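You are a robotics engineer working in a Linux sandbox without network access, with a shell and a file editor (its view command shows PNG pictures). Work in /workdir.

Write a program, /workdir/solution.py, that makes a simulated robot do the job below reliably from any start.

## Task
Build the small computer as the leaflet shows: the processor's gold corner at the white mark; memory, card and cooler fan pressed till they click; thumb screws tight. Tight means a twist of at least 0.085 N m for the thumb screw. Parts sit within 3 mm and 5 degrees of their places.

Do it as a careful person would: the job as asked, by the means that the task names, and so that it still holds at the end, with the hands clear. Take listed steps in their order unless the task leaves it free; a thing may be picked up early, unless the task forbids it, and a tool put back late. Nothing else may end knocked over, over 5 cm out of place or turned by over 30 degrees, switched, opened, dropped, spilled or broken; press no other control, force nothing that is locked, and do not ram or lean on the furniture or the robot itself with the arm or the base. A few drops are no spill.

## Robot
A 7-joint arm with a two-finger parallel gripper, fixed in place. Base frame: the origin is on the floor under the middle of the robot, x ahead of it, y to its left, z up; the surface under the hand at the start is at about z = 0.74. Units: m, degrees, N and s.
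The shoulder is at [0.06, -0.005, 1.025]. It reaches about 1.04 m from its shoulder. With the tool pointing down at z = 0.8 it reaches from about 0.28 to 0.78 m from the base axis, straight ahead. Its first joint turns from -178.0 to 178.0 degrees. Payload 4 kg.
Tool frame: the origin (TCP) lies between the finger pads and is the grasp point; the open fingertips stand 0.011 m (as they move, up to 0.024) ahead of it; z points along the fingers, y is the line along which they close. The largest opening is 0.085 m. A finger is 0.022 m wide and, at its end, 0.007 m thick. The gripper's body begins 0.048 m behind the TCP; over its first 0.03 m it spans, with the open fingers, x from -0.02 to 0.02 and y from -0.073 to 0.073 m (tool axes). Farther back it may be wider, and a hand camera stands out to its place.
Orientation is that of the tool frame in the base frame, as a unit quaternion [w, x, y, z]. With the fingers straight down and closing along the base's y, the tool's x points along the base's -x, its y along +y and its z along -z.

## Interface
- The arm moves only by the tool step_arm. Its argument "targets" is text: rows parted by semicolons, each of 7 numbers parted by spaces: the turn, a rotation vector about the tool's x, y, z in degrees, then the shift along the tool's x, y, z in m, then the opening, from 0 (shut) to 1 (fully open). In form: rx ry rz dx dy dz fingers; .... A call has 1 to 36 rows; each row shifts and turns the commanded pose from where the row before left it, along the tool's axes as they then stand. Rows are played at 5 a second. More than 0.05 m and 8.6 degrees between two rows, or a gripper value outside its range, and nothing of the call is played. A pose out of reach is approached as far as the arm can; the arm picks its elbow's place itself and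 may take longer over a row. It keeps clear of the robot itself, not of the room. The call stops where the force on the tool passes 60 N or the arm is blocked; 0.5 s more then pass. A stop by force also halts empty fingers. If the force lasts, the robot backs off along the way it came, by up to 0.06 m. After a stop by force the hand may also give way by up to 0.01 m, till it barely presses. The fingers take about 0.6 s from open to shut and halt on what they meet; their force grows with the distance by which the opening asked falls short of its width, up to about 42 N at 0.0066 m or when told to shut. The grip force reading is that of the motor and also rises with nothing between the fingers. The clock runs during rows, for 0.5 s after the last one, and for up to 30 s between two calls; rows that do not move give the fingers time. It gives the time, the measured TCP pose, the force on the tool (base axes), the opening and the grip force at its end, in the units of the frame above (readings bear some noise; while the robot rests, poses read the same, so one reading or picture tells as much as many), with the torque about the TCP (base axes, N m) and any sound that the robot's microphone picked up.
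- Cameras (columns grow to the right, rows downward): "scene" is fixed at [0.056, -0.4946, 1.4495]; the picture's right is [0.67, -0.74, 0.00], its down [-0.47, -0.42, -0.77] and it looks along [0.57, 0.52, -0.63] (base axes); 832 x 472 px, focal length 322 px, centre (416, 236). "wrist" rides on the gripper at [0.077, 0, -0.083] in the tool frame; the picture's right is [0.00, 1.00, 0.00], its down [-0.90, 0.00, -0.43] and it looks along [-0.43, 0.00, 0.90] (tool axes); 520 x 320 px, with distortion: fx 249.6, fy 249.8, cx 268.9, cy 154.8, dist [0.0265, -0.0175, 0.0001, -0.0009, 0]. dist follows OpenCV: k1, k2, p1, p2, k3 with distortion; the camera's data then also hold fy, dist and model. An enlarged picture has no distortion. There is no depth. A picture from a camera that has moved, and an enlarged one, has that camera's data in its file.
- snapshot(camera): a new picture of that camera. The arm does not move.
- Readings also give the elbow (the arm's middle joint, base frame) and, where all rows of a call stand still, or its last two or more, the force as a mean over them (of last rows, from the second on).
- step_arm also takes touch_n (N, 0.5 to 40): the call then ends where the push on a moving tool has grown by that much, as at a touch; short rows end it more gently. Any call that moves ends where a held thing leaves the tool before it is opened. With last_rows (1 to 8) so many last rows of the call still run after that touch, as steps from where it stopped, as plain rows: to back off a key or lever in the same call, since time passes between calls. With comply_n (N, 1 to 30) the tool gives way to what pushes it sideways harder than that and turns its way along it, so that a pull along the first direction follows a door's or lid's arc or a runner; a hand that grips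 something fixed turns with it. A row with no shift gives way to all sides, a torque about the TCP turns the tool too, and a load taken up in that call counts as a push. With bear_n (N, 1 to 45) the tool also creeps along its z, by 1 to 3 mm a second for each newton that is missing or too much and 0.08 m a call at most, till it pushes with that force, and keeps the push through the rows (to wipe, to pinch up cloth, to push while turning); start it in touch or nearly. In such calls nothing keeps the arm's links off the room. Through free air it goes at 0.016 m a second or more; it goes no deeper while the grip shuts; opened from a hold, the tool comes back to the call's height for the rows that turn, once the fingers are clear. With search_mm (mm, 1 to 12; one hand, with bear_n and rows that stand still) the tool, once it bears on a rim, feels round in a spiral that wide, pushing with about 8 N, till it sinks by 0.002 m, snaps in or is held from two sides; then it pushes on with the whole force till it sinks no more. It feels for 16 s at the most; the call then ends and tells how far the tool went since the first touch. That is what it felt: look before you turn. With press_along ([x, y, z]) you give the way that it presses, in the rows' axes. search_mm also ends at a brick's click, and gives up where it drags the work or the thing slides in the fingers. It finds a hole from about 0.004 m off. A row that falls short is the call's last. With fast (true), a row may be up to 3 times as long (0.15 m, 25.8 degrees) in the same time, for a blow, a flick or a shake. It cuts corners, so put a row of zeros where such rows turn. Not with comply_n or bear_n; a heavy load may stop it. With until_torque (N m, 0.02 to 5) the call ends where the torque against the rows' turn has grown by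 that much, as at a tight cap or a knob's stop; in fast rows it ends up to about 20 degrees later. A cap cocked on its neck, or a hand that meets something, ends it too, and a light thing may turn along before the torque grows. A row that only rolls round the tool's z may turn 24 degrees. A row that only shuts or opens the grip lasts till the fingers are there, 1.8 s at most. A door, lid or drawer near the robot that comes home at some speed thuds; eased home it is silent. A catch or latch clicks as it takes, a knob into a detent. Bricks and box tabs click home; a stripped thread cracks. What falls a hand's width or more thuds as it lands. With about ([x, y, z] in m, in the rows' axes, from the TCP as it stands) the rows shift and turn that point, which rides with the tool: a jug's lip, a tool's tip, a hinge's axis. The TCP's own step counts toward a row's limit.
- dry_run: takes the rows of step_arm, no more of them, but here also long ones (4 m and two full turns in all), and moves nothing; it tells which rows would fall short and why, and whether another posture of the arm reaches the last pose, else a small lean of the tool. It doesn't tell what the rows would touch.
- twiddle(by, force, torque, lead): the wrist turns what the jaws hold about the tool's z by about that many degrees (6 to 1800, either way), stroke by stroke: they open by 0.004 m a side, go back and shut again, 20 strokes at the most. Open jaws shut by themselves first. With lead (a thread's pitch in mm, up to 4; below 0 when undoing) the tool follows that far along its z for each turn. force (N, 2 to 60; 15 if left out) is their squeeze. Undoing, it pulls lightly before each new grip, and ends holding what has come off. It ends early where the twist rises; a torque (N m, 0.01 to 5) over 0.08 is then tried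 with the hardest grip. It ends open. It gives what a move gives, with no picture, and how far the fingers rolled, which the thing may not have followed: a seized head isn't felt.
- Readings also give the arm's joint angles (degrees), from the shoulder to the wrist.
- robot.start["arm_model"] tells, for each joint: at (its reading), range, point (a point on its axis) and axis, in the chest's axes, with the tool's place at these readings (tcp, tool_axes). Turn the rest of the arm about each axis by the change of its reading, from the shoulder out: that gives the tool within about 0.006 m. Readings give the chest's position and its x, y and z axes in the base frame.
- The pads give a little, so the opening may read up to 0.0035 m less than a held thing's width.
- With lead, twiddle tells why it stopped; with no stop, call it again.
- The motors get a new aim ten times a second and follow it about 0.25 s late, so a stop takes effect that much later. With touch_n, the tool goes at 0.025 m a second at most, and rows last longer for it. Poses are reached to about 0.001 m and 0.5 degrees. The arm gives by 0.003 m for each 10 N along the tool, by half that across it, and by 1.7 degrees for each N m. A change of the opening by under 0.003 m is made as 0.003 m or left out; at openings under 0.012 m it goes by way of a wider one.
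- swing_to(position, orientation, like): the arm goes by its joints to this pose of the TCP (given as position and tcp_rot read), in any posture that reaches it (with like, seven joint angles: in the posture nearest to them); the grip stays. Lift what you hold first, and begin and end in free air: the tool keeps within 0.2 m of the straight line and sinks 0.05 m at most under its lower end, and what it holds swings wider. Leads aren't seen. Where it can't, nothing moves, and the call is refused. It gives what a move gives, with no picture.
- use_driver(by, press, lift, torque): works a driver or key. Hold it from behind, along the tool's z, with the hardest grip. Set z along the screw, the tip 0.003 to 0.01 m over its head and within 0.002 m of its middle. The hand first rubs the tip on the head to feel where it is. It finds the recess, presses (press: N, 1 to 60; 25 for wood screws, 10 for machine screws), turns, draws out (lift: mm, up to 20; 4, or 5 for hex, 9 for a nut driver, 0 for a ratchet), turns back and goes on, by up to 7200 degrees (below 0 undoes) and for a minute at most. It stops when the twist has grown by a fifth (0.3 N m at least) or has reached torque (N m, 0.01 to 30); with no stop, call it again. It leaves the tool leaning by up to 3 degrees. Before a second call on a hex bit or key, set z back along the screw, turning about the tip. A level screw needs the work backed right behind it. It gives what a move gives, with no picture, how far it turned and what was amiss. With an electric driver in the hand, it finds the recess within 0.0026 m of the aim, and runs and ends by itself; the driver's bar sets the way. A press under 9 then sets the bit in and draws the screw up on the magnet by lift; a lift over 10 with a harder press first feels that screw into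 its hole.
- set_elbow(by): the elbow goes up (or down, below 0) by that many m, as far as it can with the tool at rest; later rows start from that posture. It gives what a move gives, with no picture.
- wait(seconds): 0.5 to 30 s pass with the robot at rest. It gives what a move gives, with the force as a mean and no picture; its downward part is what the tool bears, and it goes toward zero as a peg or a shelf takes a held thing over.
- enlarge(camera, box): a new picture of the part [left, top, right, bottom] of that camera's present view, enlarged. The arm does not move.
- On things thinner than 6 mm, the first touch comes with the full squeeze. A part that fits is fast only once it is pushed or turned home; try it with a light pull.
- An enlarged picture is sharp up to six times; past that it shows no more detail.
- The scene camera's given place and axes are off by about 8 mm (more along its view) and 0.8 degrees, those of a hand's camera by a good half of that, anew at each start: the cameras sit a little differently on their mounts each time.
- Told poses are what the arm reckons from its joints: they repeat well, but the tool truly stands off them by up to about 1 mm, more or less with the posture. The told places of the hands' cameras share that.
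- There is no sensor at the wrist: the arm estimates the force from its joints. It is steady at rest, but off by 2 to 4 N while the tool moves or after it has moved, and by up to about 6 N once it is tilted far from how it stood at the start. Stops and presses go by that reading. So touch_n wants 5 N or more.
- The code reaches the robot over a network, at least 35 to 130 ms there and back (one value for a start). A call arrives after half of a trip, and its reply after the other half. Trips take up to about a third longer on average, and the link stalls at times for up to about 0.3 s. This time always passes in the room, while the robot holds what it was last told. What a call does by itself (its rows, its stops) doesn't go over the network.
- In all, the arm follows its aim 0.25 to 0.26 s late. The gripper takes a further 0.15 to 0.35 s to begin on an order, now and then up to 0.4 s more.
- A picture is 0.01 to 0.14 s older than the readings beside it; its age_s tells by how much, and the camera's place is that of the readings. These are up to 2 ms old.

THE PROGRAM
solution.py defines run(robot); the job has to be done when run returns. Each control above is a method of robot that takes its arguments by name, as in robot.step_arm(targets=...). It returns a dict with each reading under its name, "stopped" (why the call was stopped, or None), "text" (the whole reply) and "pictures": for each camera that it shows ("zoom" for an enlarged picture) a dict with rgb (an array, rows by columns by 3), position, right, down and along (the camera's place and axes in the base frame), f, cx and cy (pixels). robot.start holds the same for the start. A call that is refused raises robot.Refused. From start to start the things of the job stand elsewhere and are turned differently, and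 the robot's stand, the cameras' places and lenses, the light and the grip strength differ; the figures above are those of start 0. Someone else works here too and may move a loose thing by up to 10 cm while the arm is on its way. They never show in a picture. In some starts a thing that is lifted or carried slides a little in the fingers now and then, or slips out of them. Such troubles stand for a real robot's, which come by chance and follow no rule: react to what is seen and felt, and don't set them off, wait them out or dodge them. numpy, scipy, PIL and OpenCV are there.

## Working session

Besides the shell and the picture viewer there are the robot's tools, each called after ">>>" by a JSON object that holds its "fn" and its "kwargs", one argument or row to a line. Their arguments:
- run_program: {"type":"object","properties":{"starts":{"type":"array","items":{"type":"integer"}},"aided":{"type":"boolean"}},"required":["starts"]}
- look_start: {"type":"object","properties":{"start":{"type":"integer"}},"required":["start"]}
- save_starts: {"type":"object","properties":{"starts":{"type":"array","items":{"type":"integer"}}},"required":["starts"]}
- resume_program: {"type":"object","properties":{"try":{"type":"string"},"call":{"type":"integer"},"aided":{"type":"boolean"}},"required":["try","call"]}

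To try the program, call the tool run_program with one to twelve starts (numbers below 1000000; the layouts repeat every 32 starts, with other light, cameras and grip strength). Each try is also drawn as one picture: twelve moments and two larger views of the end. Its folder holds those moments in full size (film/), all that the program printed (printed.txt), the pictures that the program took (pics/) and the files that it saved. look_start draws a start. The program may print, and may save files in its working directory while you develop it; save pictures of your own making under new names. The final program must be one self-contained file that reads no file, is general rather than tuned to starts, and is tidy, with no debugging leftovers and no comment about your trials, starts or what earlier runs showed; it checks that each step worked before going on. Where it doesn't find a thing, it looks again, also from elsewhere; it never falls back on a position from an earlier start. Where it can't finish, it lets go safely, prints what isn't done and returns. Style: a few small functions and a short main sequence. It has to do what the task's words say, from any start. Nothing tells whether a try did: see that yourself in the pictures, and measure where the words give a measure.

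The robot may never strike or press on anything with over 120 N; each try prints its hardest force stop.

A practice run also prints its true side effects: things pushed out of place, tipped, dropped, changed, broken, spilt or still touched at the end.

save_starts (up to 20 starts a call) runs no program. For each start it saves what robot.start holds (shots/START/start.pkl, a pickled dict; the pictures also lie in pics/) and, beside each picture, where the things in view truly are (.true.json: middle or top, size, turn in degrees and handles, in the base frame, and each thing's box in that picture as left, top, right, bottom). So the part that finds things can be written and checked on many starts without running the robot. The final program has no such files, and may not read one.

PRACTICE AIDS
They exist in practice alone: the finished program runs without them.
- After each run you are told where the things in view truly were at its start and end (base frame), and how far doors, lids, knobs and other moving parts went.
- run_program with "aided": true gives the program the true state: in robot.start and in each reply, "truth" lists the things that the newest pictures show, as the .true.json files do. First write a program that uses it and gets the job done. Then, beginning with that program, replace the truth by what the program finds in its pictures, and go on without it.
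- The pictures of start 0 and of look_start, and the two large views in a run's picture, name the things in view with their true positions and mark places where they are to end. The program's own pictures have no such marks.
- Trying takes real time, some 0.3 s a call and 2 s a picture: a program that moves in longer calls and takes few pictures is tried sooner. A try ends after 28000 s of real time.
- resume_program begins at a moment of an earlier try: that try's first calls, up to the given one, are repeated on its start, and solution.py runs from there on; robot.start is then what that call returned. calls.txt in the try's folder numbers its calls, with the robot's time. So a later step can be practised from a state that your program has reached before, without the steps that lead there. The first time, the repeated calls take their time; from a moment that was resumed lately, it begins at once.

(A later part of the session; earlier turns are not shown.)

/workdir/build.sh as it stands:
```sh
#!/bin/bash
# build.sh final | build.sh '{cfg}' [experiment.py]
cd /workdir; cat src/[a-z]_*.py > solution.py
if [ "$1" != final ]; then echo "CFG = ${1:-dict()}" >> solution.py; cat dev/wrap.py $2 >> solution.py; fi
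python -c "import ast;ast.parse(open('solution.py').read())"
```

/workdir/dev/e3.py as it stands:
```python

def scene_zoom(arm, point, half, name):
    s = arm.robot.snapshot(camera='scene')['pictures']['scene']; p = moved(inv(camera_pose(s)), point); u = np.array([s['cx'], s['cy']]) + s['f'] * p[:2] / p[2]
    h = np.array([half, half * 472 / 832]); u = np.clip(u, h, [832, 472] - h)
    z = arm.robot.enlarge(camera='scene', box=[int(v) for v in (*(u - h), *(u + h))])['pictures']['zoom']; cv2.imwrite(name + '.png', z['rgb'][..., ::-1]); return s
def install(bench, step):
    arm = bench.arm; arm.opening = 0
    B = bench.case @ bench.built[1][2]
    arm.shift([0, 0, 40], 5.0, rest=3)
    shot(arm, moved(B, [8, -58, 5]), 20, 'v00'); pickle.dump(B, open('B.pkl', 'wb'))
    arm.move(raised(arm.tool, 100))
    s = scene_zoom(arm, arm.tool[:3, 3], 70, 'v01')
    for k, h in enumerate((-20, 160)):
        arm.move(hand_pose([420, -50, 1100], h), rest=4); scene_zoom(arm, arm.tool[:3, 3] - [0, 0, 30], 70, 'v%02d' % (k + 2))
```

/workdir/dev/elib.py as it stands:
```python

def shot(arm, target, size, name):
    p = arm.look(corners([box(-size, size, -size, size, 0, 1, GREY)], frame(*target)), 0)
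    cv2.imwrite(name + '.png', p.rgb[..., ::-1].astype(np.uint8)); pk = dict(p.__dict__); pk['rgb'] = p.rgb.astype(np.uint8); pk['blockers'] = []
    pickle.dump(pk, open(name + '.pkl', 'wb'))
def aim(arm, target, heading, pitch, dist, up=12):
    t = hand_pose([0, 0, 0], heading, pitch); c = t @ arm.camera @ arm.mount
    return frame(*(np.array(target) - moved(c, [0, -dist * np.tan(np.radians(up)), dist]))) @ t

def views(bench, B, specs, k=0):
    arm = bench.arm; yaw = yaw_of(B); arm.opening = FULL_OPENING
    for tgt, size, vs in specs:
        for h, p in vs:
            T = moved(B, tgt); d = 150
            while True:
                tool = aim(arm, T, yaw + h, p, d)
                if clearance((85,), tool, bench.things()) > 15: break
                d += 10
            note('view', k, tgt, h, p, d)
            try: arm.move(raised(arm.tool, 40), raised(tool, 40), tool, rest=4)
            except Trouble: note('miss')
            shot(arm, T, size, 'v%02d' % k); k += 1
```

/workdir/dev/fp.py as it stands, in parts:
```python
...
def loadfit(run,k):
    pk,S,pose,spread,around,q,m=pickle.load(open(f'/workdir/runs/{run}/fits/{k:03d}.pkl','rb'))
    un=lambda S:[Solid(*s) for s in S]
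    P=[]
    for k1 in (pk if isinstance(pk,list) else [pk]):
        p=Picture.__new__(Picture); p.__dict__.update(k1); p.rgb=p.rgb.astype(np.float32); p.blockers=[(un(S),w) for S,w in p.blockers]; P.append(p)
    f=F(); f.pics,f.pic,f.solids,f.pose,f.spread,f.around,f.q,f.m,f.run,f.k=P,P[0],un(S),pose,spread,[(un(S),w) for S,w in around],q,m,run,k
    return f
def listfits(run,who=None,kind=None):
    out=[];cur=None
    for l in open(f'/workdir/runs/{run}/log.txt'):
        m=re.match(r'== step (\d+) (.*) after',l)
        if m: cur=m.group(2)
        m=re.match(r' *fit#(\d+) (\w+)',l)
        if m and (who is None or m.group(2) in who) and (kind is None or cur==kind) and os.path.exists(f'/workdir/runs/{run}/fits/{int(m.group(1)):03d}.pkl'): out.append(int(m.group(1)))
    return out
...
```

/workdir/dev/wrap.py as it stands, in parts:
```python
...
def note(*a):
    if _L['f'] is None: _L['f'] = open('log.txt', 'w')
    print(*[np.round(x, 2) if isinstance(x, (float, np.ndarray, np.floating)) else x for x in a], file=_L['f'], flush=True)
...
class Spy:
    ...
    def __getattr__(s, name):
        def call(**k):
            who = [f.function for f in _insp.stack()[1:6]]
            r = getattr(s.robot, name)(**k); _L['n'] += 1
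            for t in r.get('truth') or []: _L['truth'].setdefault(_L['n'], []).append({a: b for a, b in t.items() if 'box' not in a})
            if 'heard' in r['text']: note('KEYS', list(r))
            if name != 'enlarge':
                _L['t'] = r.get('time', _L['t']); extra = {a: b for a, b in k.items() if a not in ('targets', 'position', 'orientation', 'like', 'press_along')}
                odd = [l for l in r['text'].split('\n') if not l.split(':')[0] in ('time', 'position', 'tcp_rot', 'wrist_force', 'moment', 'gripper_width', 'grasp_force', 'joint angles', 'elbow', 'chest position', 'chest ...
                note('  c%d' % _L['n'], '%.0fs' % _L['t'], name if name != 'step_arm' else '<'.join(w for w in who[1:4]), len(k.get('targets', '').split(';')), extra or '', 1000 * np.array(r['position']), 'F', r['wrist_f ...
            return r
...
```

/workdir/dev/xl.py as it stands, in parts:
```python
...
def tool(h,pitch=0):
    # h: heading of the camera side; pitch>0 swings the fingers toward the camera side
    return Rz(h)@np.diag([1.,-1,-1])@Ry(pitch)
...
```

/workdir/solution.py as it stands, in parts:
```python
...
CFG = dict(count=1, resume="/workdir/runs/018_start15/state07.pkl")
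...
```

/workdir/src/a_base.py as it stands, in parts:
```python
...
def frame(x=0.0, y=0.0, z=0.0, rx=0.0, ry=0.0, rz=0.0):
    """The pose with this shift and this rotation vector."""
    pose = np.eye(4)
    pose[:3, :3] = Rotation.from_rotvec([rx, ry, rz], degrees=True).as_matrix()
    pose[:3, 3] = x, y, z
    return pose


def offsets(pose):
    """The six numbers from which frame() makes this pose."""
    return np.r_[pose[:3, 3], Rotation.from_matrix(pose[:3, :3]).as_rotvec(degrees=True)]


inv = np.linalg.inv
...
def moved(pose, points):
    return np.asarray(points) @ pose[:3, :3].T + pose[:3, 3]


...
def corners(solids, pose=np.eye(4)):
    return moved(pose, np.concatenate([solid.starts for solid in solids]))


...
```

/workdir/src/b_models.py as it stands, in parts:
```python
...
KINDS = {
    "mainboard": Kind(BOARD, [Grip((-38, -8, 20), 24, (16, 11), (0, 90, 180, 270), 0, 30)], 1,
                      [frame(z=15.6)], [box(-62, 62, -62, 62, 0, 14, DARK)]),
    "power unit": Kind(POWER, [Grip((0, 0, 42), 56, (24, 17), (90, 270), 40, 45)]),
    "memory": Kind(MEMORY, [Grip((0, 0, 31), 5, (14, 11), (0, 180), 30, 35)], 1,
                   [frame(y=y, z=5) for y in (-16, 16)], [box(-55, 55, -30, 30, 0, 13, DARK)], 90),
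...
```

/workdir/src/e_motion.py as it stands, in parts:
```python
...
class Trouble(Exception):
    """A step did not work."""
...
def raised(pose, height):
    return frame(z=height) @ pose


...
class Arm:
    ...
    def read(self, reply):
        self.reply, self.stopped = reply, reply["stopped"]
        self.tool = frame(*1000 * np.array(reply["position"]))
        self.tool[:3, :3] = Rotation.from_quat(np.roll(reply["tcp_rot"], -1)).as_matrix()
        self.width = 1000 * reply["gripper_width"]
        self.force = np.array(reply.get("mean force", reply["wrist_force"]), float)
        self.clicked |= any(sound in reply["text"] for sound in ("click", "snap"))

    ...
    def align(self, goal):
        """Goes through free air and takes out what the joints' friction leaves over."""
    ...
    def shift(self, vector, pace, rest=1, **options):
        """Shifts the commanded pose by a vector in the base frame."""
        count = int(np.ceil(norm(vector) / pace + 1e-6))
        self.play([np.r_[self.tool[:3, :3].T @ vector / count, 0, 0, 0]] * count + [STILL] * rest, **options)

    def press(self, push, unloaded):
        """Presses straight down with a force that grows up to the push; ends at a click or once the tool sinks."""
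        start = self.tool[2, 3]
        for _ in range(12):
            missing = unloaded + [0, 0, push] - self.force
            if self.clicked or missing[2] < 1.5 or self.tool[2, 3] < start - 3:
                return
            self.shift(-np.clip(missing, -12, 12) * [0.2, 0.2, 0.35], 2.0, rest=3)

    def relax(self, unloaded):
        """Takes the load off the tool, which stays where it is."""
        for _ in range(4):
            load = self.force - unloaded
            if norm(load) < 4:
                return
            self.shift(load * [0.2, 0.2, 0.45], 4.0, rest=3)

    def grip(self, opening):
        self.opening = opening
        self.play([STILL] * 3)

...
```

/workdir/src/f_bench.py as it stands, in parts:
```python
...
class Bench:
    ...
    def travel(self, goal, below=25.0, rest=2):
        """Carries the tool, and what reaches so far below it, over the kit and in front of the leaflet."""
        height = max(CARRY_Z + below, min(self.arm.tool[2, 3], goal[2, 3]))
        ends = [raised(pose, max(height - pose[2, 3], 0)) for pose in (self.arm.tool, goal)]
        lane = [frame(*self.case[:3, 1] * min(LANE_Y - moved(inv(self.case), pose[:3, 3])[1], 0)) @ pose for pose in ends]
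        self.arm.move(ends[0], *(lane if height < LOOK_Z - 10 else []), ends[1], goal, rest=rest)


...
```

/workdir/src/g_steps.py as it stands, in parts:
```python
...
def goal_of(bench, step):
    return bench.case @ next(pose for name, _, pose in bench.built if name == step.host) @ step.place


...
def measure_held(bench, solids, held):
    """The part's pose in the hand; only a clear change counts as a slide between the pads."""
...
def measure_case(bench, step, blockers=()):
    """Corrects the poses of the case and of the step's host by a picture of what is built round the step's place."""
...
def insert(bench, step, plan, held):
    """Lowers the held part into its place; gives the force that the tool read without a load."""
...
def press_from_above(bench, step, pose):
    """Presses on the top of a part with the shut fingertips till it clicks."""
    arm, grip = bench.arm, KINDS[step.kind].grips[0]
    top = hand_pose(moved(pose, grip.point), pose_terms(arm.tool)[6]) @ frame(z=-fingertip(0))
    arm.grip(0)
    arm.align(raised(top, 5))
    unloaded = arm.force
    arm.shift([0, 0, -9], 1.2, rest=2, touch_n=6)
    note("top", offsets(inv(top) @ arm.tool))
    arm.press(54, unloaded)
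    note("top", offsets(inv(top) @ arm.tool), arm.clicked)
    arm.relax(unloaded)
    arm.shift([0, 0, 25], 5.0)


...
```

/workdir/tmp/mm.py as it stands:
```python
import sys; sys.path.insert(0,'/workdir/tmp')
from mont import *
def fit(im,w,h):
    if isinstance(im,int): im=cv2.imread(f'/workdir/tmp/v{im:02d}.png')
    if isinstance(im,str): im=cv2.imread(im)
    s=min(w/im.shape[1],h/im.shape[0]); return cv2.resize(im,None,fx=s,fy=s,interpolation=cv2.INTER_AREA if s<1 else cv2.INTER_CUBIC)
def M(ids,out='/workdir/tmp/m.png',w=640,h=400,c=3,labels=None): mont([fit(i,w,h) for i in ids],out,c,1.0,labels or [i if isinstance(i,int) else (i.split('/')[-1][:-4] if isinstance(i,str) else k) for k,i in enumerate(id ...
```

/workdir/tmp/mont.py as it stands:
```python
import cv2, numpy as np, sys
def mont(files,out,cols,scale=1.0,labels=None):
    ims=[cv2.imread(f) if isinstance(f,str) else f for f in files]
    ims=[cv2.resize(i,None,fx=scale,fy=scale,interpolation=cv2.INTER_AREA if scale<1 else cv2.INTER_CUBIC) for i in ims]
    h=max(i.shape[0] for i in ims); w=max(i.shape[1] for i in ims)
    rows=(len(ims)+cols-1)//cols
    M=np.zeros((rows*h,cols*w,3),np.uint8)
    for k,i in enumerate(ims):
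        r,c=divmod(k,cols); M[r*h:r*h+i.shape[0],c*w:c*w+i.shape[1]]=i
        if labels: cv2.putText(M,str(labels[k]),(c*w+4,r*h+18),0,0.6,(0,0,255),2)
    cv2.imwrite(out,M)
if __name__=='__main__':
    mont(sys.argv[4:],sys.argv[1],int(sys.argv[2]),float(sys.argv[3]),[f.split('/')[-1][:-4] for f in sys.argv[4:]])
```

View /workdir/tmp/m.png

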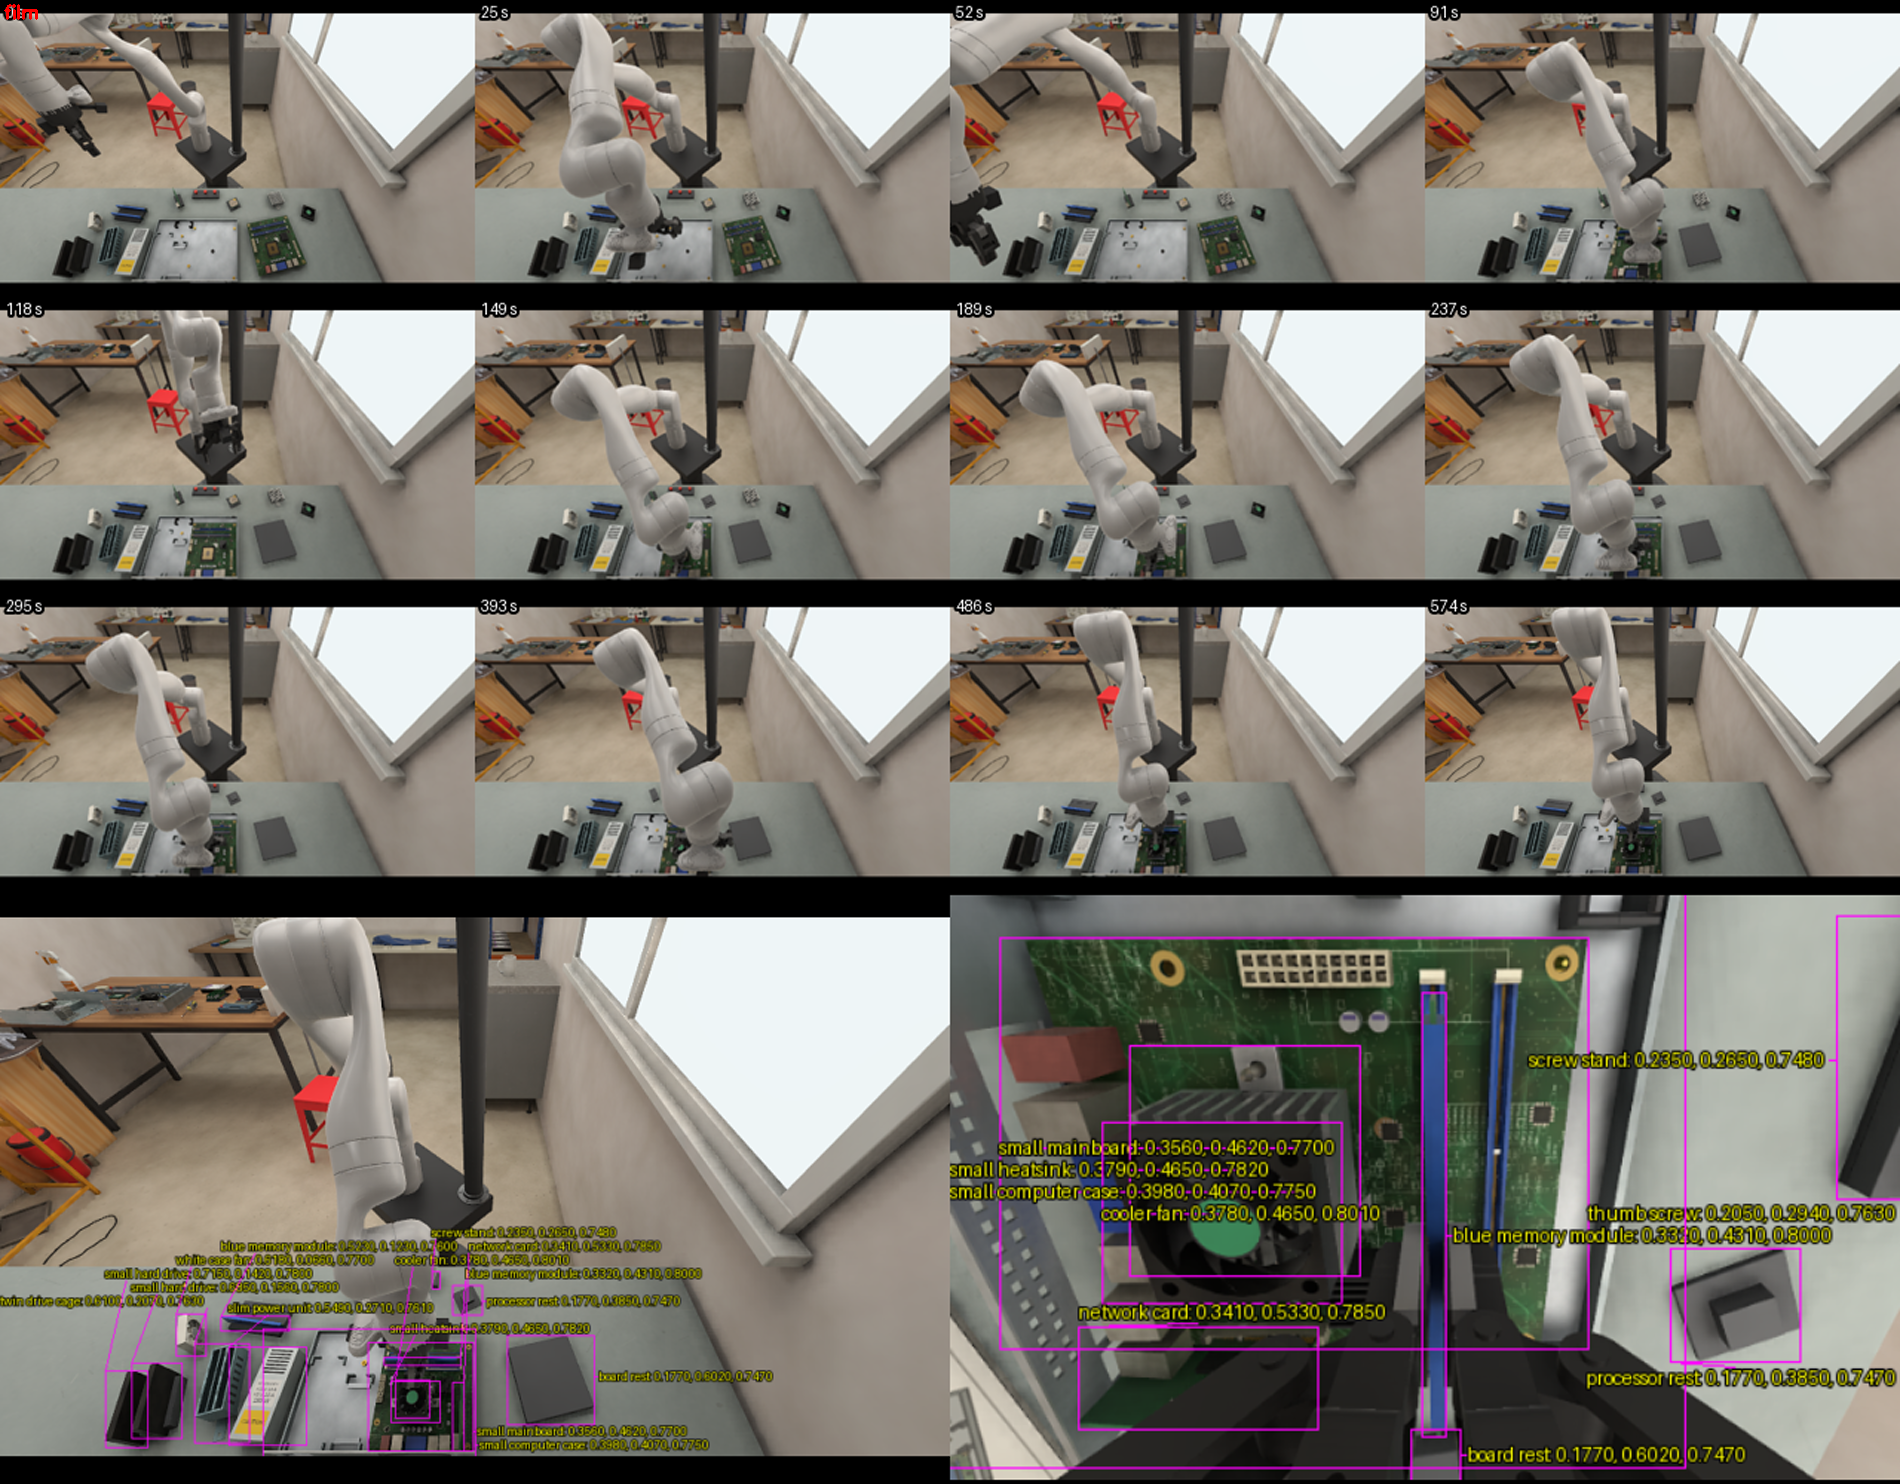

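```bash
cd /workdir && sed -i "s/if name != 'enlarge':/if 'position' in r:/" dev/wrap.py && rm tmp/m.png && ./build.sh 'dict(count=1, resume="/workdir/runs/018_start15/state07.pkl")' "dev/elib.py dev/e3.py"
```

```text
(no output)
```

>>> {"fn": "resume_program", "kwargs": {
  "try": "018_start15",
  "call": 282,
  "aided": true
}}

```text
start 15: the program ran to its end; ended at 454 s after 12 calls; force stops 0; side effects: mini ram is still touched; picture: runs/020_start15/film.png
truly, at the start (base frame, m): small mainboard middle [0.177, 0.602, 0.768], turned -33.0 degrees; new processor middle [0.177, 0.384, 0.756], turned -19.0 degrees; small heatsink middle [0.033, 0.502, 0.757], turned 60.0 degrees; slim power unit middle [0.549, 0.271, 0.761], turned 132.0 degrees; twin drive cage middle [0.61, 0.207, 0.763], turned 150.0 degrees; small hard drive middle [0.685, 0.156, 0.78], turned -25.0 degrees; small hard drive middle [0.715, 0.142, 0.78], turned -25.0 degrees; white case fan middle [0.618, 0.066, 0.77], turned -108.0 degrees; thumb screw middle [0.205, 0.294, 0.763], turned -44.0 degrees; thumb screw middle [0.235, 0.265, 0.763], turned -44.0 degrees; thumb screw middle [0.265, 0.236, 0.763], turned -44.0 degrees; cooler fan middle [-0.016, 0.635, 0.747], turned -70.0 degrees; blue memory module middle [0.498, 0.104, 0.76], turned -52.0 degrees; blue memory module middle [0.523, 0.123, 0.76], turned -52.0 degrees; network card middle [0.344, 0.197, 0.769], turned -14.0 degrees; memory stand middle [0.511, 0.114, 0.746], turned -52.0 degrees
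truly, at the end (base frame, m): small mainboard middle [0.356, 0.462, 0.77], turned -45.0 degrees; small heatsink middle [0.379, 0.464, 0.782], turned 135.0 degrees; slim power unit middle [0.549, 0.271, 0.761], turned 132.0 degrees; twin drive cage middle [0.61, 0.207, 0.763], turned 150.0 degrees; small hard drive middle [0.685, 0.156, 0.78], turned -25.0 degrees; small hard drive middle [0.715, 0.142, 0.78], turned -25.0 degrees; white case fan middle [0.618, 0.066, 0.77], turned -108.0 degrees; thumb screw middle [0.205, 0.294, 0.763], turned -44.0 degrees; thumb screw middle [0.235, 0.265, 0.763], turned -44.0 degrees; thumb screw middle [0.265, 0.236, 0.763], turned -44.0 degrees; cooler fan middle [0.379, 0.464, 0.801], turned -135.0 degrees; blue memory module middle [0.421, -0.05, 1.07], turned 160.0 degrees; blue memory module middle [0.523, 0.123, 0.76], turned -52.0 degrees; network card middle [0.341, 0.533, 0.785], turned -46.0 degrees; memory stand middle [0.511, 0.114, 0.746], turned -52.0 degrees; card stand middle [0.338, 0.205, 0.746], turned 76.0 degrees
```

```bash
cd /workdir && python -c "
import sys; sys.path.insert(0,'tmp')
from mm import M
M(['runs/020_start15/v%02d.png'%k for k in (0,2,3)]+['tmp/v63.png'],w=800,h=460,c=2)"
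```

```text
(no output)
```

View /workdir/tmp/m.png

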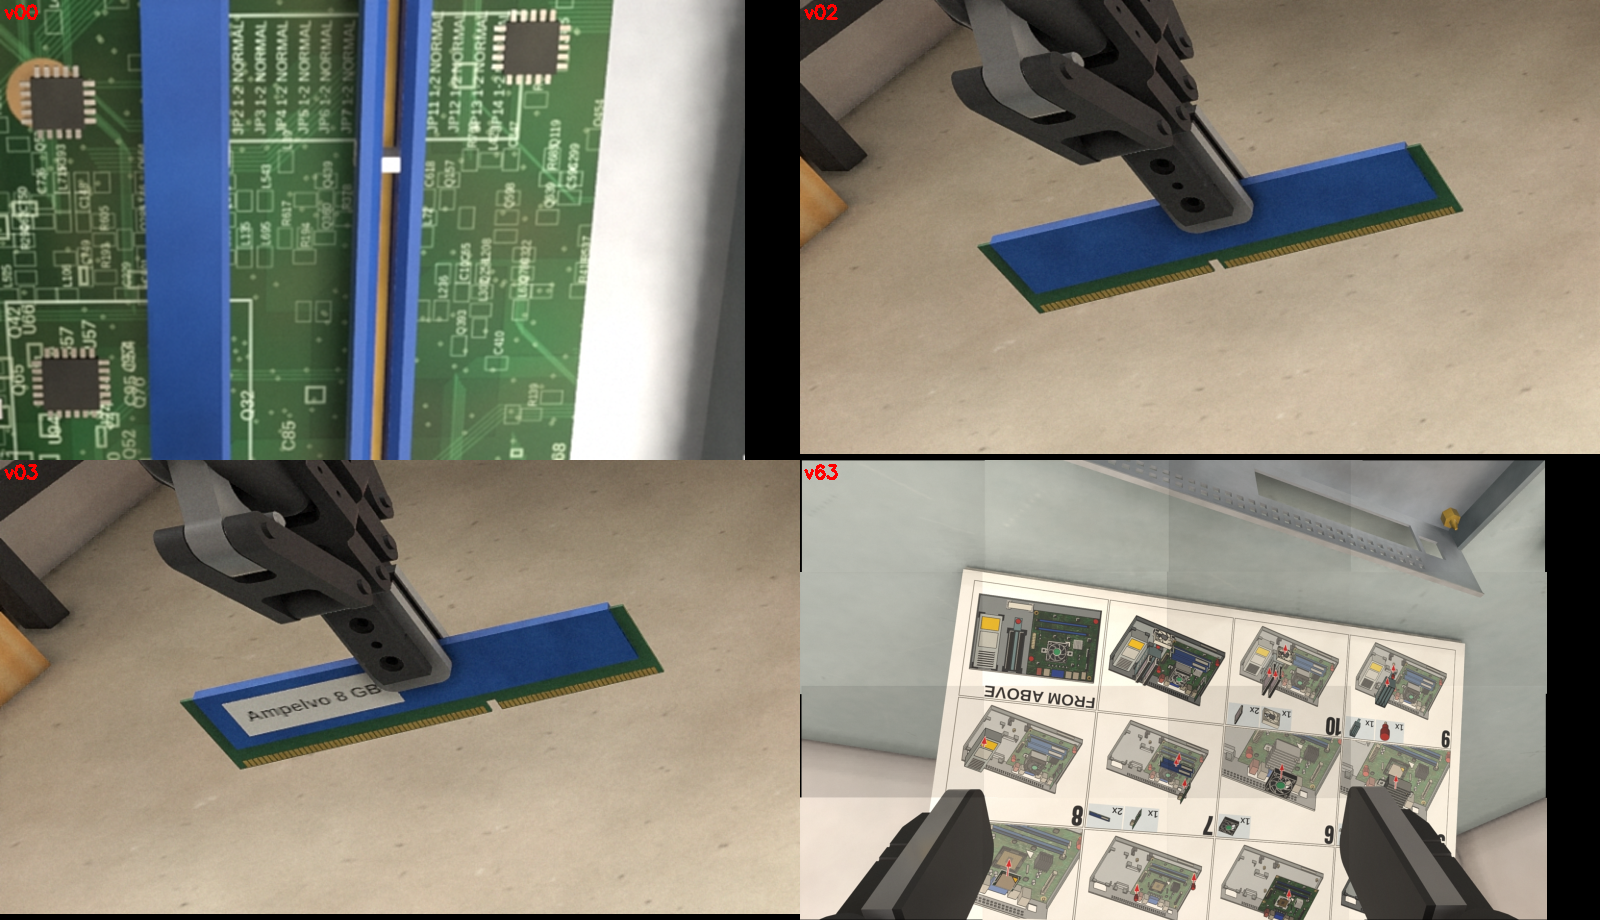

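```bash
cd /workdir && for r in 018_start15 018_start5 015_start1 015_start5; do echo $r; sed -n '/== step 7 /,/== step 9 /p' runs/$r/log.txt | grep -e 'fit.*inspect' -e colour -e 'fit.*approach' | cut -c1-100; done; python - <<'EOF'
exec(open('/workdir/dev/fp.py').read())
ims=[]
for r in ('018_start15','018_start5','015_start1','015_start5'):
    for k in listfits(r,('inspect',),'memory')[::2]: f=loadfit(r,k); ims.append(f.pic.rgb[...,::-1].astype(np.uint8)); print(r,k,offsets(f.q)[[0,1,5]],offsets(inv(f.q)@f.pic.pose)[:3])
M(ims)
EOF
```

```text
018_start15
   fit#78 inspect d [ 0.19  0.04 -0.   -0.    0.    0.04] m 0.78 cpu 0.2
   fit#79 inspect d [-0.2  -0.03 -0.    0.   -0.    0.05] m 0.9 cpu 0.2
   colour_errors [0.97 0.11]
   fit#80 approach d [ 0.1   0.04 -0.08  0.   -0.   -0.02] m 0.91 cpu 0.1
018_start5
   fit#87 inspect d [0.42 0.3  0.   0.   0.   0.05] m 0.92 cpu 0.2
   fit#88 inspect d [-0.43 -0.29  0.   -0.   -0.    0.06] m 0.91 cpu 0.2
   colour_errors [0.08 0.72]
   fit#89 approach d [-0.35 -0.94 -0.14  0.   -0.   -0.04] m 0.91 cpu 0.1
015_start1
   fit#77 inspect d [ 0.18  0.14 -0.    0.    0.    0.12] m 0.92 cpu 0.3
   fit#78 inspect d [-0.16 -0.13 -0.   -0.    0.    0.13] m 0.9 cpu 0.2
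   colour_errors [0.05 0.75]
   fit#79 approach d [-0.63  0.16  0.06  0.   -0.   -0.02] m 0.83 cpu 0.1
   fit#85 inspect d [-0.32 -0.05 -0.    0.    0.    0.19] m 0.93 cpu 0.2
   fit#86 inspect d [ 0.3   0.02 -0.    0.   -0.    0.19] m 0.43 cpu 0.2
   colour_errors [0.06 0.5 ]
   fit#87 approach d [-0.31  0.1  -0.3   0.    0.   -0.05] m 0.92 cpu 0.1
015_start5
   fit#87 inspect d [0.66 0.16 0.   0.   0.   0.01] m 0.92 cpu 0.3
   fit#88 inspect d [-0.65 -0.15  0.   -0.   -0.    0.02] m 0.91 cpu 0.3
   colour_errors [0.09 0.72]
   fit#89 approach d [-0.28 -0.69 -0.16  0.   -0.   -0.03] m 0.91 cpu 0.1
   fit#95 inspect d [-0.3   0.28  0.   -0.    0.   -0.11] m 0.93 cpu 0.2
   fit#96 inspect d [ 0.3  -0.23  0.   -0.   -0.   -0.12] m 0.43 cpu 0.2
   colour_errors [0.08 0.5 ]
   fit#97 approach d [-0.1  -0.99  0.1   0.    0.    0.  ] m 0.9 cpu 0.1
018_start15 78 [511.19 114.58 127.81] [  -6.28 -203.22  405.2 ]
018_start5 87 [531.01  33.79 -74.78] [   6.25 -155.08  424.27]
015_start1 77 [527.28 115.22 -60.78] [  27.49 -159.97  416.87]
015_start1 85 [527.08 115.47 -60.58] [  28.3  -159.22  416.05]
015_start5 87 [530.7   33.59 -74.81] [  20.75 -147.48  424.95]
015_start5 95 [530.89  33.96 -74.92] [  22.6  -148.11  424.61]
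```

View /workdir/tmp/m.png

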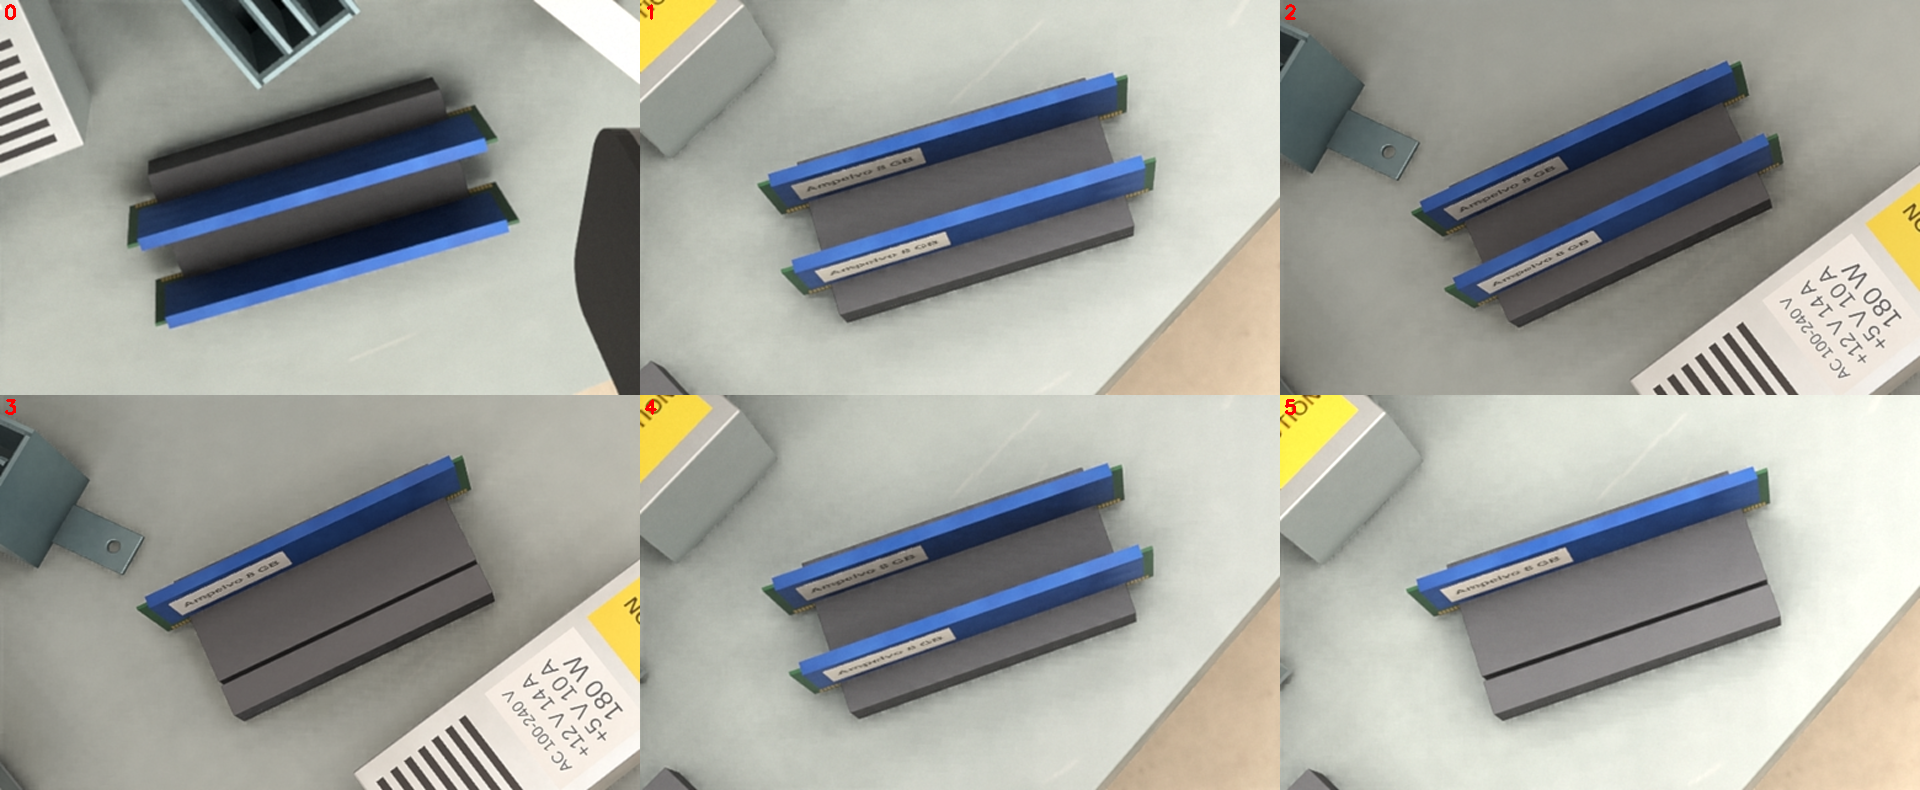

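```bash
cd /workdir && python - <<'EOF'
f='src/e_motion.py'
s=open(f).read()
a=s.index("    def press("); b=s.index("    def grip(")
s=s[:a]+'''    def press(self, push, unloaded):
        """Presses straight down with a force that grows up to the push, till a click or till the tool sinks; then lets up."""
        start = aim = self.tool[:3, 3]
        for _ in range(10):
            missing = unloaded + [0, 0, push] - self.force
            if self.clicked or missing[2] < 2 or self.tool[2, 3] < start[2] - 4:
                break
            step = -np.clip(missing, -12, 12) * [0.25, 0.25, 0.45]
            self.shift(step, 2.0, rest=3)
            aim = aim + step
            if self.stopped:
                return
        self.shift(self.tool[:3, 3] - aim, 5.0, rest=3)

'''+s[b:]
open(f,'w').write(s)
f='src/g_steps.py'
s=open(f).read()
s=s.replace("        arm.relax(unloaded)\n","").replace("    arm.relax(unloaded)\n","")
open(f,'w').write(s)
EOF
cat > dev/e4.py <<'EOF'

def install(bench, step):
    arm = bench.arm; arm.opening = 0
    unloaded = np.array([1.5, 0, -0.5])
    for k in range(2):
        arm.press(36, unloaded); note('clicked', arm.clicked)
        if arm.clicked: break
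    arm.grip(13); arm.shift([0, 0, 25], 5.0)
    B = bench.case @ bench.built[1][2]; pickle.dump(B, open('B.pkl', 'wb'))
    views(bench, B, (((15, -45, 8), 25, ((90, 50), (45, 45))), ((70, -45, 8), 25, ((90, 50),))))
EOF
./build.sh 'dict(count=1, resume="/workdir/runs/018_start15/state07.pkl")' "dev/elib.py dev/e4.py"
```

```text
(no output)
```

>>> {"fn": "resume_program", "kwargs": {
  "try": "018_start15",
  "call": 287,
  "aided": true
}}

```text
start 15: the program ran to its end; ended at 496 s after 23 calls; force stops 0; side effects: none; picture: runs/021_start15/film.png
truly, at the start (base frame, m): small mainboard middle [0.177, 0.602, 0.768], turned -33.0 degrees; new processor middle [0.177, 0.384, 0.756], turned -19.0 degrees; small heatsink middle [0.033, 0.502, 0.757], turned 60.0 degrees; slim power unit middle [0.549, 0.271, 0.761], turned 132.0 degrees; twin drive cage middle [0.61, 0.207, 0.763], turned 150.0 degrees; small hard drive middle [0.685, 0.156, 0.78], turned -25.0 degrees; small hard drive middle [0.715, 0.142, 0.78], turned -25.0 degrees; white case fan middle [0.618, 0.066, 0.77], turned -108.0 degrees; thumb screw middle [0.205, 0.294, 0.763], turned -44.0 degrees; thumb screw middle [0.235, 0.265, 0.763], turned -44.0 degrees; thumb screw middle [0.265, 0.236, 0.763], turned -44.0 degrees; cooler fan middle [-0.016, 0.635, 0.747], turned -70.0 degrees; blue memory module middle [0.498, 0.104, 0.76], turned -52.0 degrees; blue memory module middle [0.523, 0.123, 0.76], turned -52.0 degrees; network card middle [0.344, 0.197, 0.769], turned -14.0 degrees; memory stand middle [0.511, 0.114, 0.746], turned -52.0 degrees
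truly, at the end (base frame, m): small mainboard middle [0.356, 0.462, 0.77], turned -45.0 degrees; small heatsink middle [0.379, 0.464, 0.782], turned 135.0 degrees; slim power unit middle [0.549, 0.271, 0.761], turned 132.0 degrees; twin drive cage middle [0.61, 0.207, 0.763], turned 150.0 degrees; small hard drive middle [0.685, 0.156, 0.78], turned -25.0 degrees; small hard drive middle [0.715, 0.142, 0.78], turned -25.0 degrees; white case fan middle [0.618, 0.066, 0.77], turned -108.0 degrees; thumb screw middle [0.205, 0.294, 0.763], turned -44.0 degrees; thumb screw middle [0.235, 0.265, 0.763], turned -44.0 degrees; thumb screw middle [0.265, 0.236, 0.763], turned -44.0 degrees; cooler fan middle [0.379, 0.464, 0.801], turned -135.0 degrees; blue memory module middle [0.335, 0.432, 0.781], turned -45.0 degrees; blue memory module middle [0.523, 0.123, 0.76], turned -52.0 degrees; network card middle [0.342, 0.532, 0.785], turned -45.0 degrees; processor rest middle [0.177, 0.385, 0.747], turned -19.0 degrees; small computer case middle [0.398, 0.407, 0.775], turned -45.0 degrees
```

```bash
cd /workdir && sed -e 's/j3,7.*mean force: [^|]*|//' -e 's/joints allow[^|]*//' runs/021_start15/log.txt | cut -c1-170 | head -24; python -c "
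import sys; sys.path.insert(0,'tmp')
from mm import M
M(['runs/021_start15/v%02d.png'%k for k in (0,1,2)])"
```

```text
keys ['stopped', 'text', 'time', 'position', 'tcp_rot', 'wrist_force', 'moment', 'gripper_width', 'grasp_force', 'joint angles', 'elbow', "
  c1 446s wait 1 {'seconds': 0.5} [334.3 432.3 811.1] F [3.8, 2.1, 0.4] M [-0.17, 0.14, 0.21] w 4.8 g 39.3 j3,7 [-7.6, -108.8]  mean force: [3.23, 1.63, 0.61]
  c257 448s shift<press<install 6  [334.4 432.4 811.1] F [1.5, -1.2, 12.0] M [-0.36, 0.26, 0.21] w 4.8 g 38.3  
  c258 450s shift<press<install 6  [334.4 432.4 811. ] F [0.8, -2.7, 20.5] M [-0.51, 0.17, 0.19] w 4.8 g 38.8  
  c259 452s shift<press<install 6  [334.5 432.6 811. ] F [-0.6, -2.8, 28.4] M [-0.53, 0.22, 0.18] w 4.8 g 38.8  
  c260 453s shift<press<install 5  [334.5 432.6 810.9] F [-0.4, -3.2, 33.1] M [-0.55, 0.24, 0.18] w 4.8 g 39.1  
  c261 455s shift<press<install 4  [334.4 432.4 810.9] F [-0.3, -3.2, 36.3] M [-0.56, 0.22, 0.2] w 4.8 g 38.9  
  c262 457s shift<press<install 8  [334.3 432.3 810.9] F [3.6, 2.8, 2.9] M [-0.27, 0.1, 0.23] w 4.8 g 39.2  
clicked False
  c263 458s shift<press<install 6  [334.4 432.4 810.9] F [1.3, -0.8, 12.7] M [-0.41, 0.22, 0.23] w 4.8 g 38.7  
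  c264 460s shift<press<install 6  [334.6 432.6 810.8] F [0.1, -3.0, 21.7] M [-0.5, 0.29, 0.25] w 4.8 g 38.2  
  c265 462s shift<press<install 6  [334.6 432.6 810.8] F [-0.7, -2.8, 31.4] M [-0.6, 0.21, 0.21] w 4.8 g 39.0  
  c266 464s shift<press<install 5  [334.6 432.7 810.8] F [-1.1, -3.2, 33.2] M [-0.61, 0.23, 0.21] w 4.8 g 38.9  
  c267 465s shift<press<install 4  [334.5 432.5 810.8] F [-0.5, -3.0, 34.2] M [-0.52, 0.18, 0.22] w 4.8 g 39.0  
  c268 467s shift<press<install 7  [334.3 432.3 810.8] F [3.4, 2.7, 3.3] M [-0.25, 0.04, 0.24] w 4.8 g 39.2  
clicked False
  c269 468s grip<install<run 3  [333.7 431.7 810.2] F [0.1, 0.3, 0.8] M [-0.19, -0.15, 0.22] w 12.9 g 0.2  
  c270 470s shift<install<run 7  [334.3 432.  835.3] F [0.5, 0.0, -0.5] M [-0.12, -0.14, 0.05] w 12.9 g 0.1 j3,7 [-7.3, -107.8]  
view 0 (15, -45, 8) 90 50 170
  c271 478s go<move<views 30  [281.1 370.7 839. ] F [2.0, 1.6, -1.5] M [0.24, 0.3, 0.34] w 85.3 g 0.0 j3,7 [-85.7, -136.4]  out of reach, approached as far as the arm can
miss
view 1 (15, -45, 8) 45 45 170
  c273 486s go<move<views 36  [262.6 402.2 854.5] F [1.1, 0.7, -1.1] M [0.18, 0.21, 0.25] w 85.3 g 0.0 j3,7 [-65.4, 75.4]  
  c274 490s go<move<views 28  [254.  416.4 843. ] F [1.2, 0.6, -1.7] M [0.1, 0.03, 0.23] w 85.3 g 0.1 j3,7 [-69.9, 175.4]  out of reach, approached as far as the arm can:
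```

View /workdir/tmp/m.png

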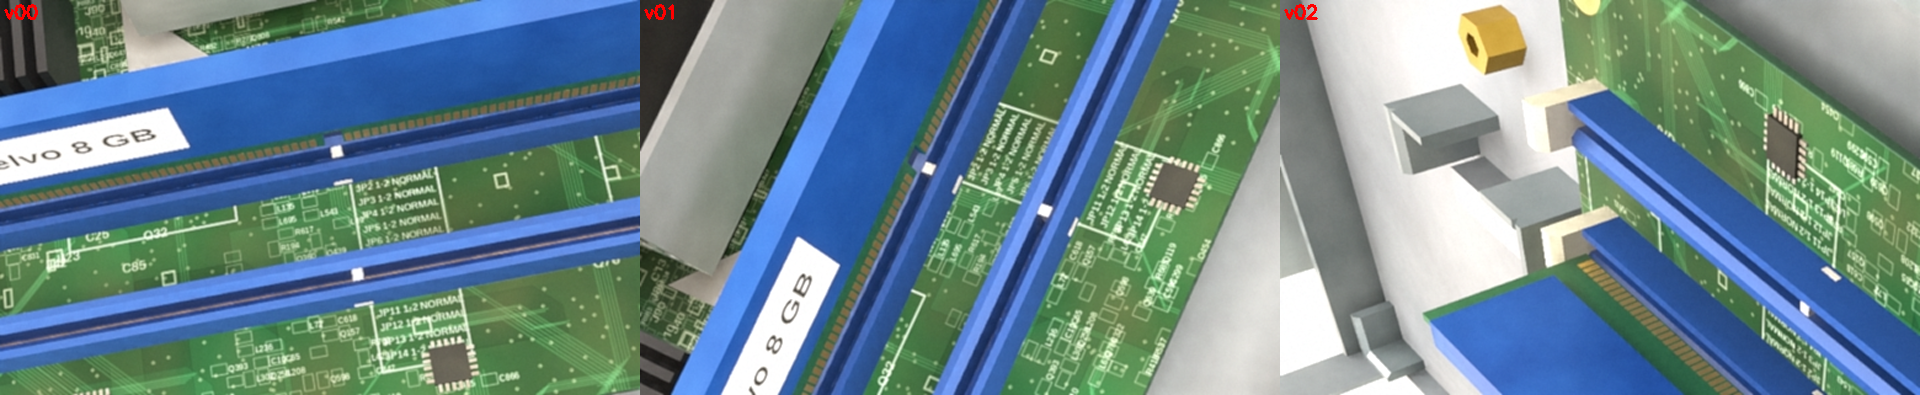

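```bash
cd /workdir && cat > dev/e5.py <<'EOF'

def insert(bench, step, plan, held):
    arm, solids = bench.arm, KINDS[step.kind].solids
    tool_for = lambda height, n=(0, 0): frame(*(goal_of(bench, step)[:3, :2] @ n), ) @ raised(goal_of(bench, step) @ frame(rz=plan.turn) @ inv(held), height)
    error = lambda: offsets(inv(goal_of(bench, step) @ frame(rz=plan.turn)) @ arm.tool @ held)
    bench.travel(tool_for(step.entry + 20), arm.tool[2, 3] - corners(solids, arm.tool @ held)[:, 2].min(), rest=4)
    held, match = measure_held(bench, solids, held); measure_case(bench, step, [(solids, arm.tool @ held)])
    for k, n in enumerate(CFG['nudges']):
        arm.align(tool_for(step.entry + 1.5, n)); e0 = error(); f0 = arm.force
        if k in (0, 3): shot(arm, moved(arm.tool @ held, [66, 0, 0]), 8, 'v%02d' % k)
        arm.shift([0, 0, -error()[2] + 3], 1.2, rest=3); e1 = error(); f1 = arm.force - f0
        arm.shift([0, 0, -6], 1.2, rest=3); e2 = error(); f2 = arm.force - f0
        arm.shift([0, 0, -4], 1.2, rest=3); e3 = error(); f3 = arm.force - f0
        note('PROBE', n, e0[:2], '|', e1[:3], f1[2], '|', e2[:3], f2[2], '|', e3[:3], f3[2], arm.clicked)
        arm.shift([0, 0, 10 + 3 + step.entry], 4.0, rest=3)
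    raise Trouble('end')
EOF
./build.sh 'dict(count=1, resume="/workdir/runs/018_start15/state07.pkl", nudges=[(0,0),(0,-.5),(0,-1),(0,-1.5),(0,-2),(0,-2.5),(0,-3),(.5,-1),(1,-1),(-.5,-1),(-1,-1)])' "dev/elib.py dev/e5.py"
```

```text
(no output)
```

>>> {"fn": "resume_program", "kwargs": {
  "try": "018_start15",
  "call": 255,
  "aided": true
}}

```text
start 15: the program ran to its end; ended at 608 s after 127 calls; force stops 0; side effects: mini ram is still touched; picture: runs/022_start15/film.png
truly, at the start (base frame, m): small mainboard middle [0.177, 0.602, 0.768], turned -33.0 degrees; new processor middle [0.177, 0.384, 0.756], turned -19.0 degrees; small heatsink middle [0.033, 0.502, 0.757], turned 60.0 degrees; slim power unit middle [0.549, 0.271, 0.761], turned 132.0 degrees; twin drive cage middle [0.61, 0.207, 0.763], turned 150.0 degrees; small hard drive middle [0.685, 0.156, 0.78], turned -25.0 degrees; small hard drive middle [0.715, 0.142, 0.78], turned -25.0 degrees; white case fan middle [0.618, 0.066, 0.77], turned -108.0 degrees; thumb screw middle [0.205, 0.294, 0.763], turned -44.0 degrees; thumb screw middle [0.235, 0.265, 0.763], turned -44.0 degrees; thumb screw middle [0.265, 0.236, 0.763], turned -44.0 degrees; cooler fan middle [-0.016, 0.635, 0.747], turned -70.0 degrees; blue memory module middle [0.498, 0.104, 0.76], turned -52.0 degrees; blue memory module middle [0.523, 0.123, 0.76], turned -52.0 degrees; network card middle [0.344, 0.197, 0.769], turned -14.0 degrees; memory stand middle [0.511, 0.114, 0.746], turned -52.0 degrees
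truly, at the end (base frame, m): small mainboard middle [0.356, 0.462, 0.77], turned -45.0 degrees; small heatsink middle [0.379, 0.465, 0.782], turned 135.0 degrees; slim power unit middle [0.549, 0.271, 0.761], turned 132.0 degrees; twin drive cage middle [0.61, 0.207, 0.763], turned 150.0 degrees; small hard drive middle [0.685, 0.156, 0.78], turned -25.0 degrees; small hard drive middle [0.715, 0.142, 0.78], turned -25.0 degrees; white case fan middle [0.618, 0.066, 0.77], turned -108.0 degrees; cooler fan middle [0.379, 0.465, 0.801], turned -135.0 degrees; blue memory module middle [0.333, 0.431, 0.794], turned -45.0 degrees; blue memory module middle [0.523, 0.124, 0.76], turned -52.0 degrees; network card middle [0.341, 0.533, 0.785], turned -45.0 degrees; small computer case middle [0.398, 0.407, 0.775], turned -45.0 degrees; processor rest middle [0.177, 0.385, 0.747], turned -19.0 degrees; screw stand middle [0.235, 0.265, 0.748], turned -44.0 degrees; board rest middle [0.177, 0.602, 0.747], turned -33.0 degrees; leaflet middle [0.57, 0.672, 0.873], turned -37.0 degrees
EXC Trouble('end') step 8
```

```bash
cd /workdir && grep -e PROBE -e 'fit#' -e heard runs/022_start15/log.txt | sed 's/  */ /g' | cut -c1-190; python -c "
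import sys; sys.path.insert(0,'tmp')
from mm import M
M(['runs/022_start15/v%02d.png'%k for k in (0,3)],c=2)"
```

```text
 fit#1 inspect d [ 0.35 0.24 -0. -0. 0. 0.05] m 0.78 cpu 0.3
 fit#2 inspect d [-0.34 -0.23 -0. 0. -0. 0.06] m 0.89 cpu 0.2
 fit#3 approach d [ 0.33 0.04 0.04 0. 0. -0.02] m 0.91 cpu 0.1
 fit#4 measure_held d [ 0.07 -0.09 -0. -0. 0. -0. ] m 0.56 cpu 0.2
 fit#5 measure_held d [-0.29 -0.06 1.23 -0. 2.01 -0. ] m 0.64 cpu 0.2
 fit#6 measure_case d [ 0.25 0.78 0.7 -0. 0. -0.09] m 0.67 cpu 0.5
PROBE (0, 0) [-0.05 0.39] | [-0.25 0.8 8.51] 7.44 | [0.11 1.3 5.41] 14.33 | [0.11 1.44 5.41] 21.43 False
PROBE (0, -0.5) [-0.03 -1.03] | [-0.34 -0.01 7.71] 9.24 | [-0.13 0.77 5.11] 15.25 | [-0.18 0.91 4.61] 20.43 False
PROBE (0, -1) [ 0.36 -0.9 ] | [-0.28 -0.03 8.21] 7.88 | [-0.17 0.68 5.21] 13.48 | [-0.17 0.83 4.91] 18.7 False
PROBE (0, -1.5) [-0.11 -1.73] | [-0.01 -0.79 8.01] 10.46 | [ 0.06 -0.16 5.41] 14.36 | [0.03 0.35 4.51] 21.26 False
PROBE (0, -2) [ 0.35 -1.98] | [ 0.14 -0.68 8.31] 6.69 | [0.14 0.03 5.41] 13.58 | [0.14 0.26 5.01] 18.53 False
PROBE (0, -2.5) [ 0.13 -2.33] | [-0.51 -1.71 5.51] 5.7 | [-0.51 -1.42 5.31] 15.37 | [-0.49 -0.81 5.11] 22.04 False
PROBE (0, -3) [-0.15 -2.75] | [-0.36 -1.6 5.41] 4.84 | [-0.2 -1.26 5.41] 14.42 | [-0.16 -1.1 5.31] 22.26 False
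PROBE (0.5, -1) [ 0.06 -0.85] | [-0.28 -0.01 7.81] 8.38 | [-0.08 0.52 5.11] 15.99 | [-0.08 0.9 4.61] 21.11 False
PROBE (1, -1) [ 1.41 -0.91] | [ 0.04 -0.09 7.61] 8.72 | [-0.01 0.45 5.11] 15.46 | [-0.02 0.58 4.31] 22.28 False
PROBE (-0.5, -1) [-0.19 -1.52] | [-0.19 0.27 7.41] 9.17 | [-0.21 0.74 4.81] 16.12 | [-0.3 0.99 4.31] 21.37 False
PROBE (-1, -1) [-1.11 -1.17] | [-1.11 0.05 8.11] 8.86 | [-1.04 0.83 5.01] 15.72 | [-0.89 0.94 4.61] 21.09 False
```

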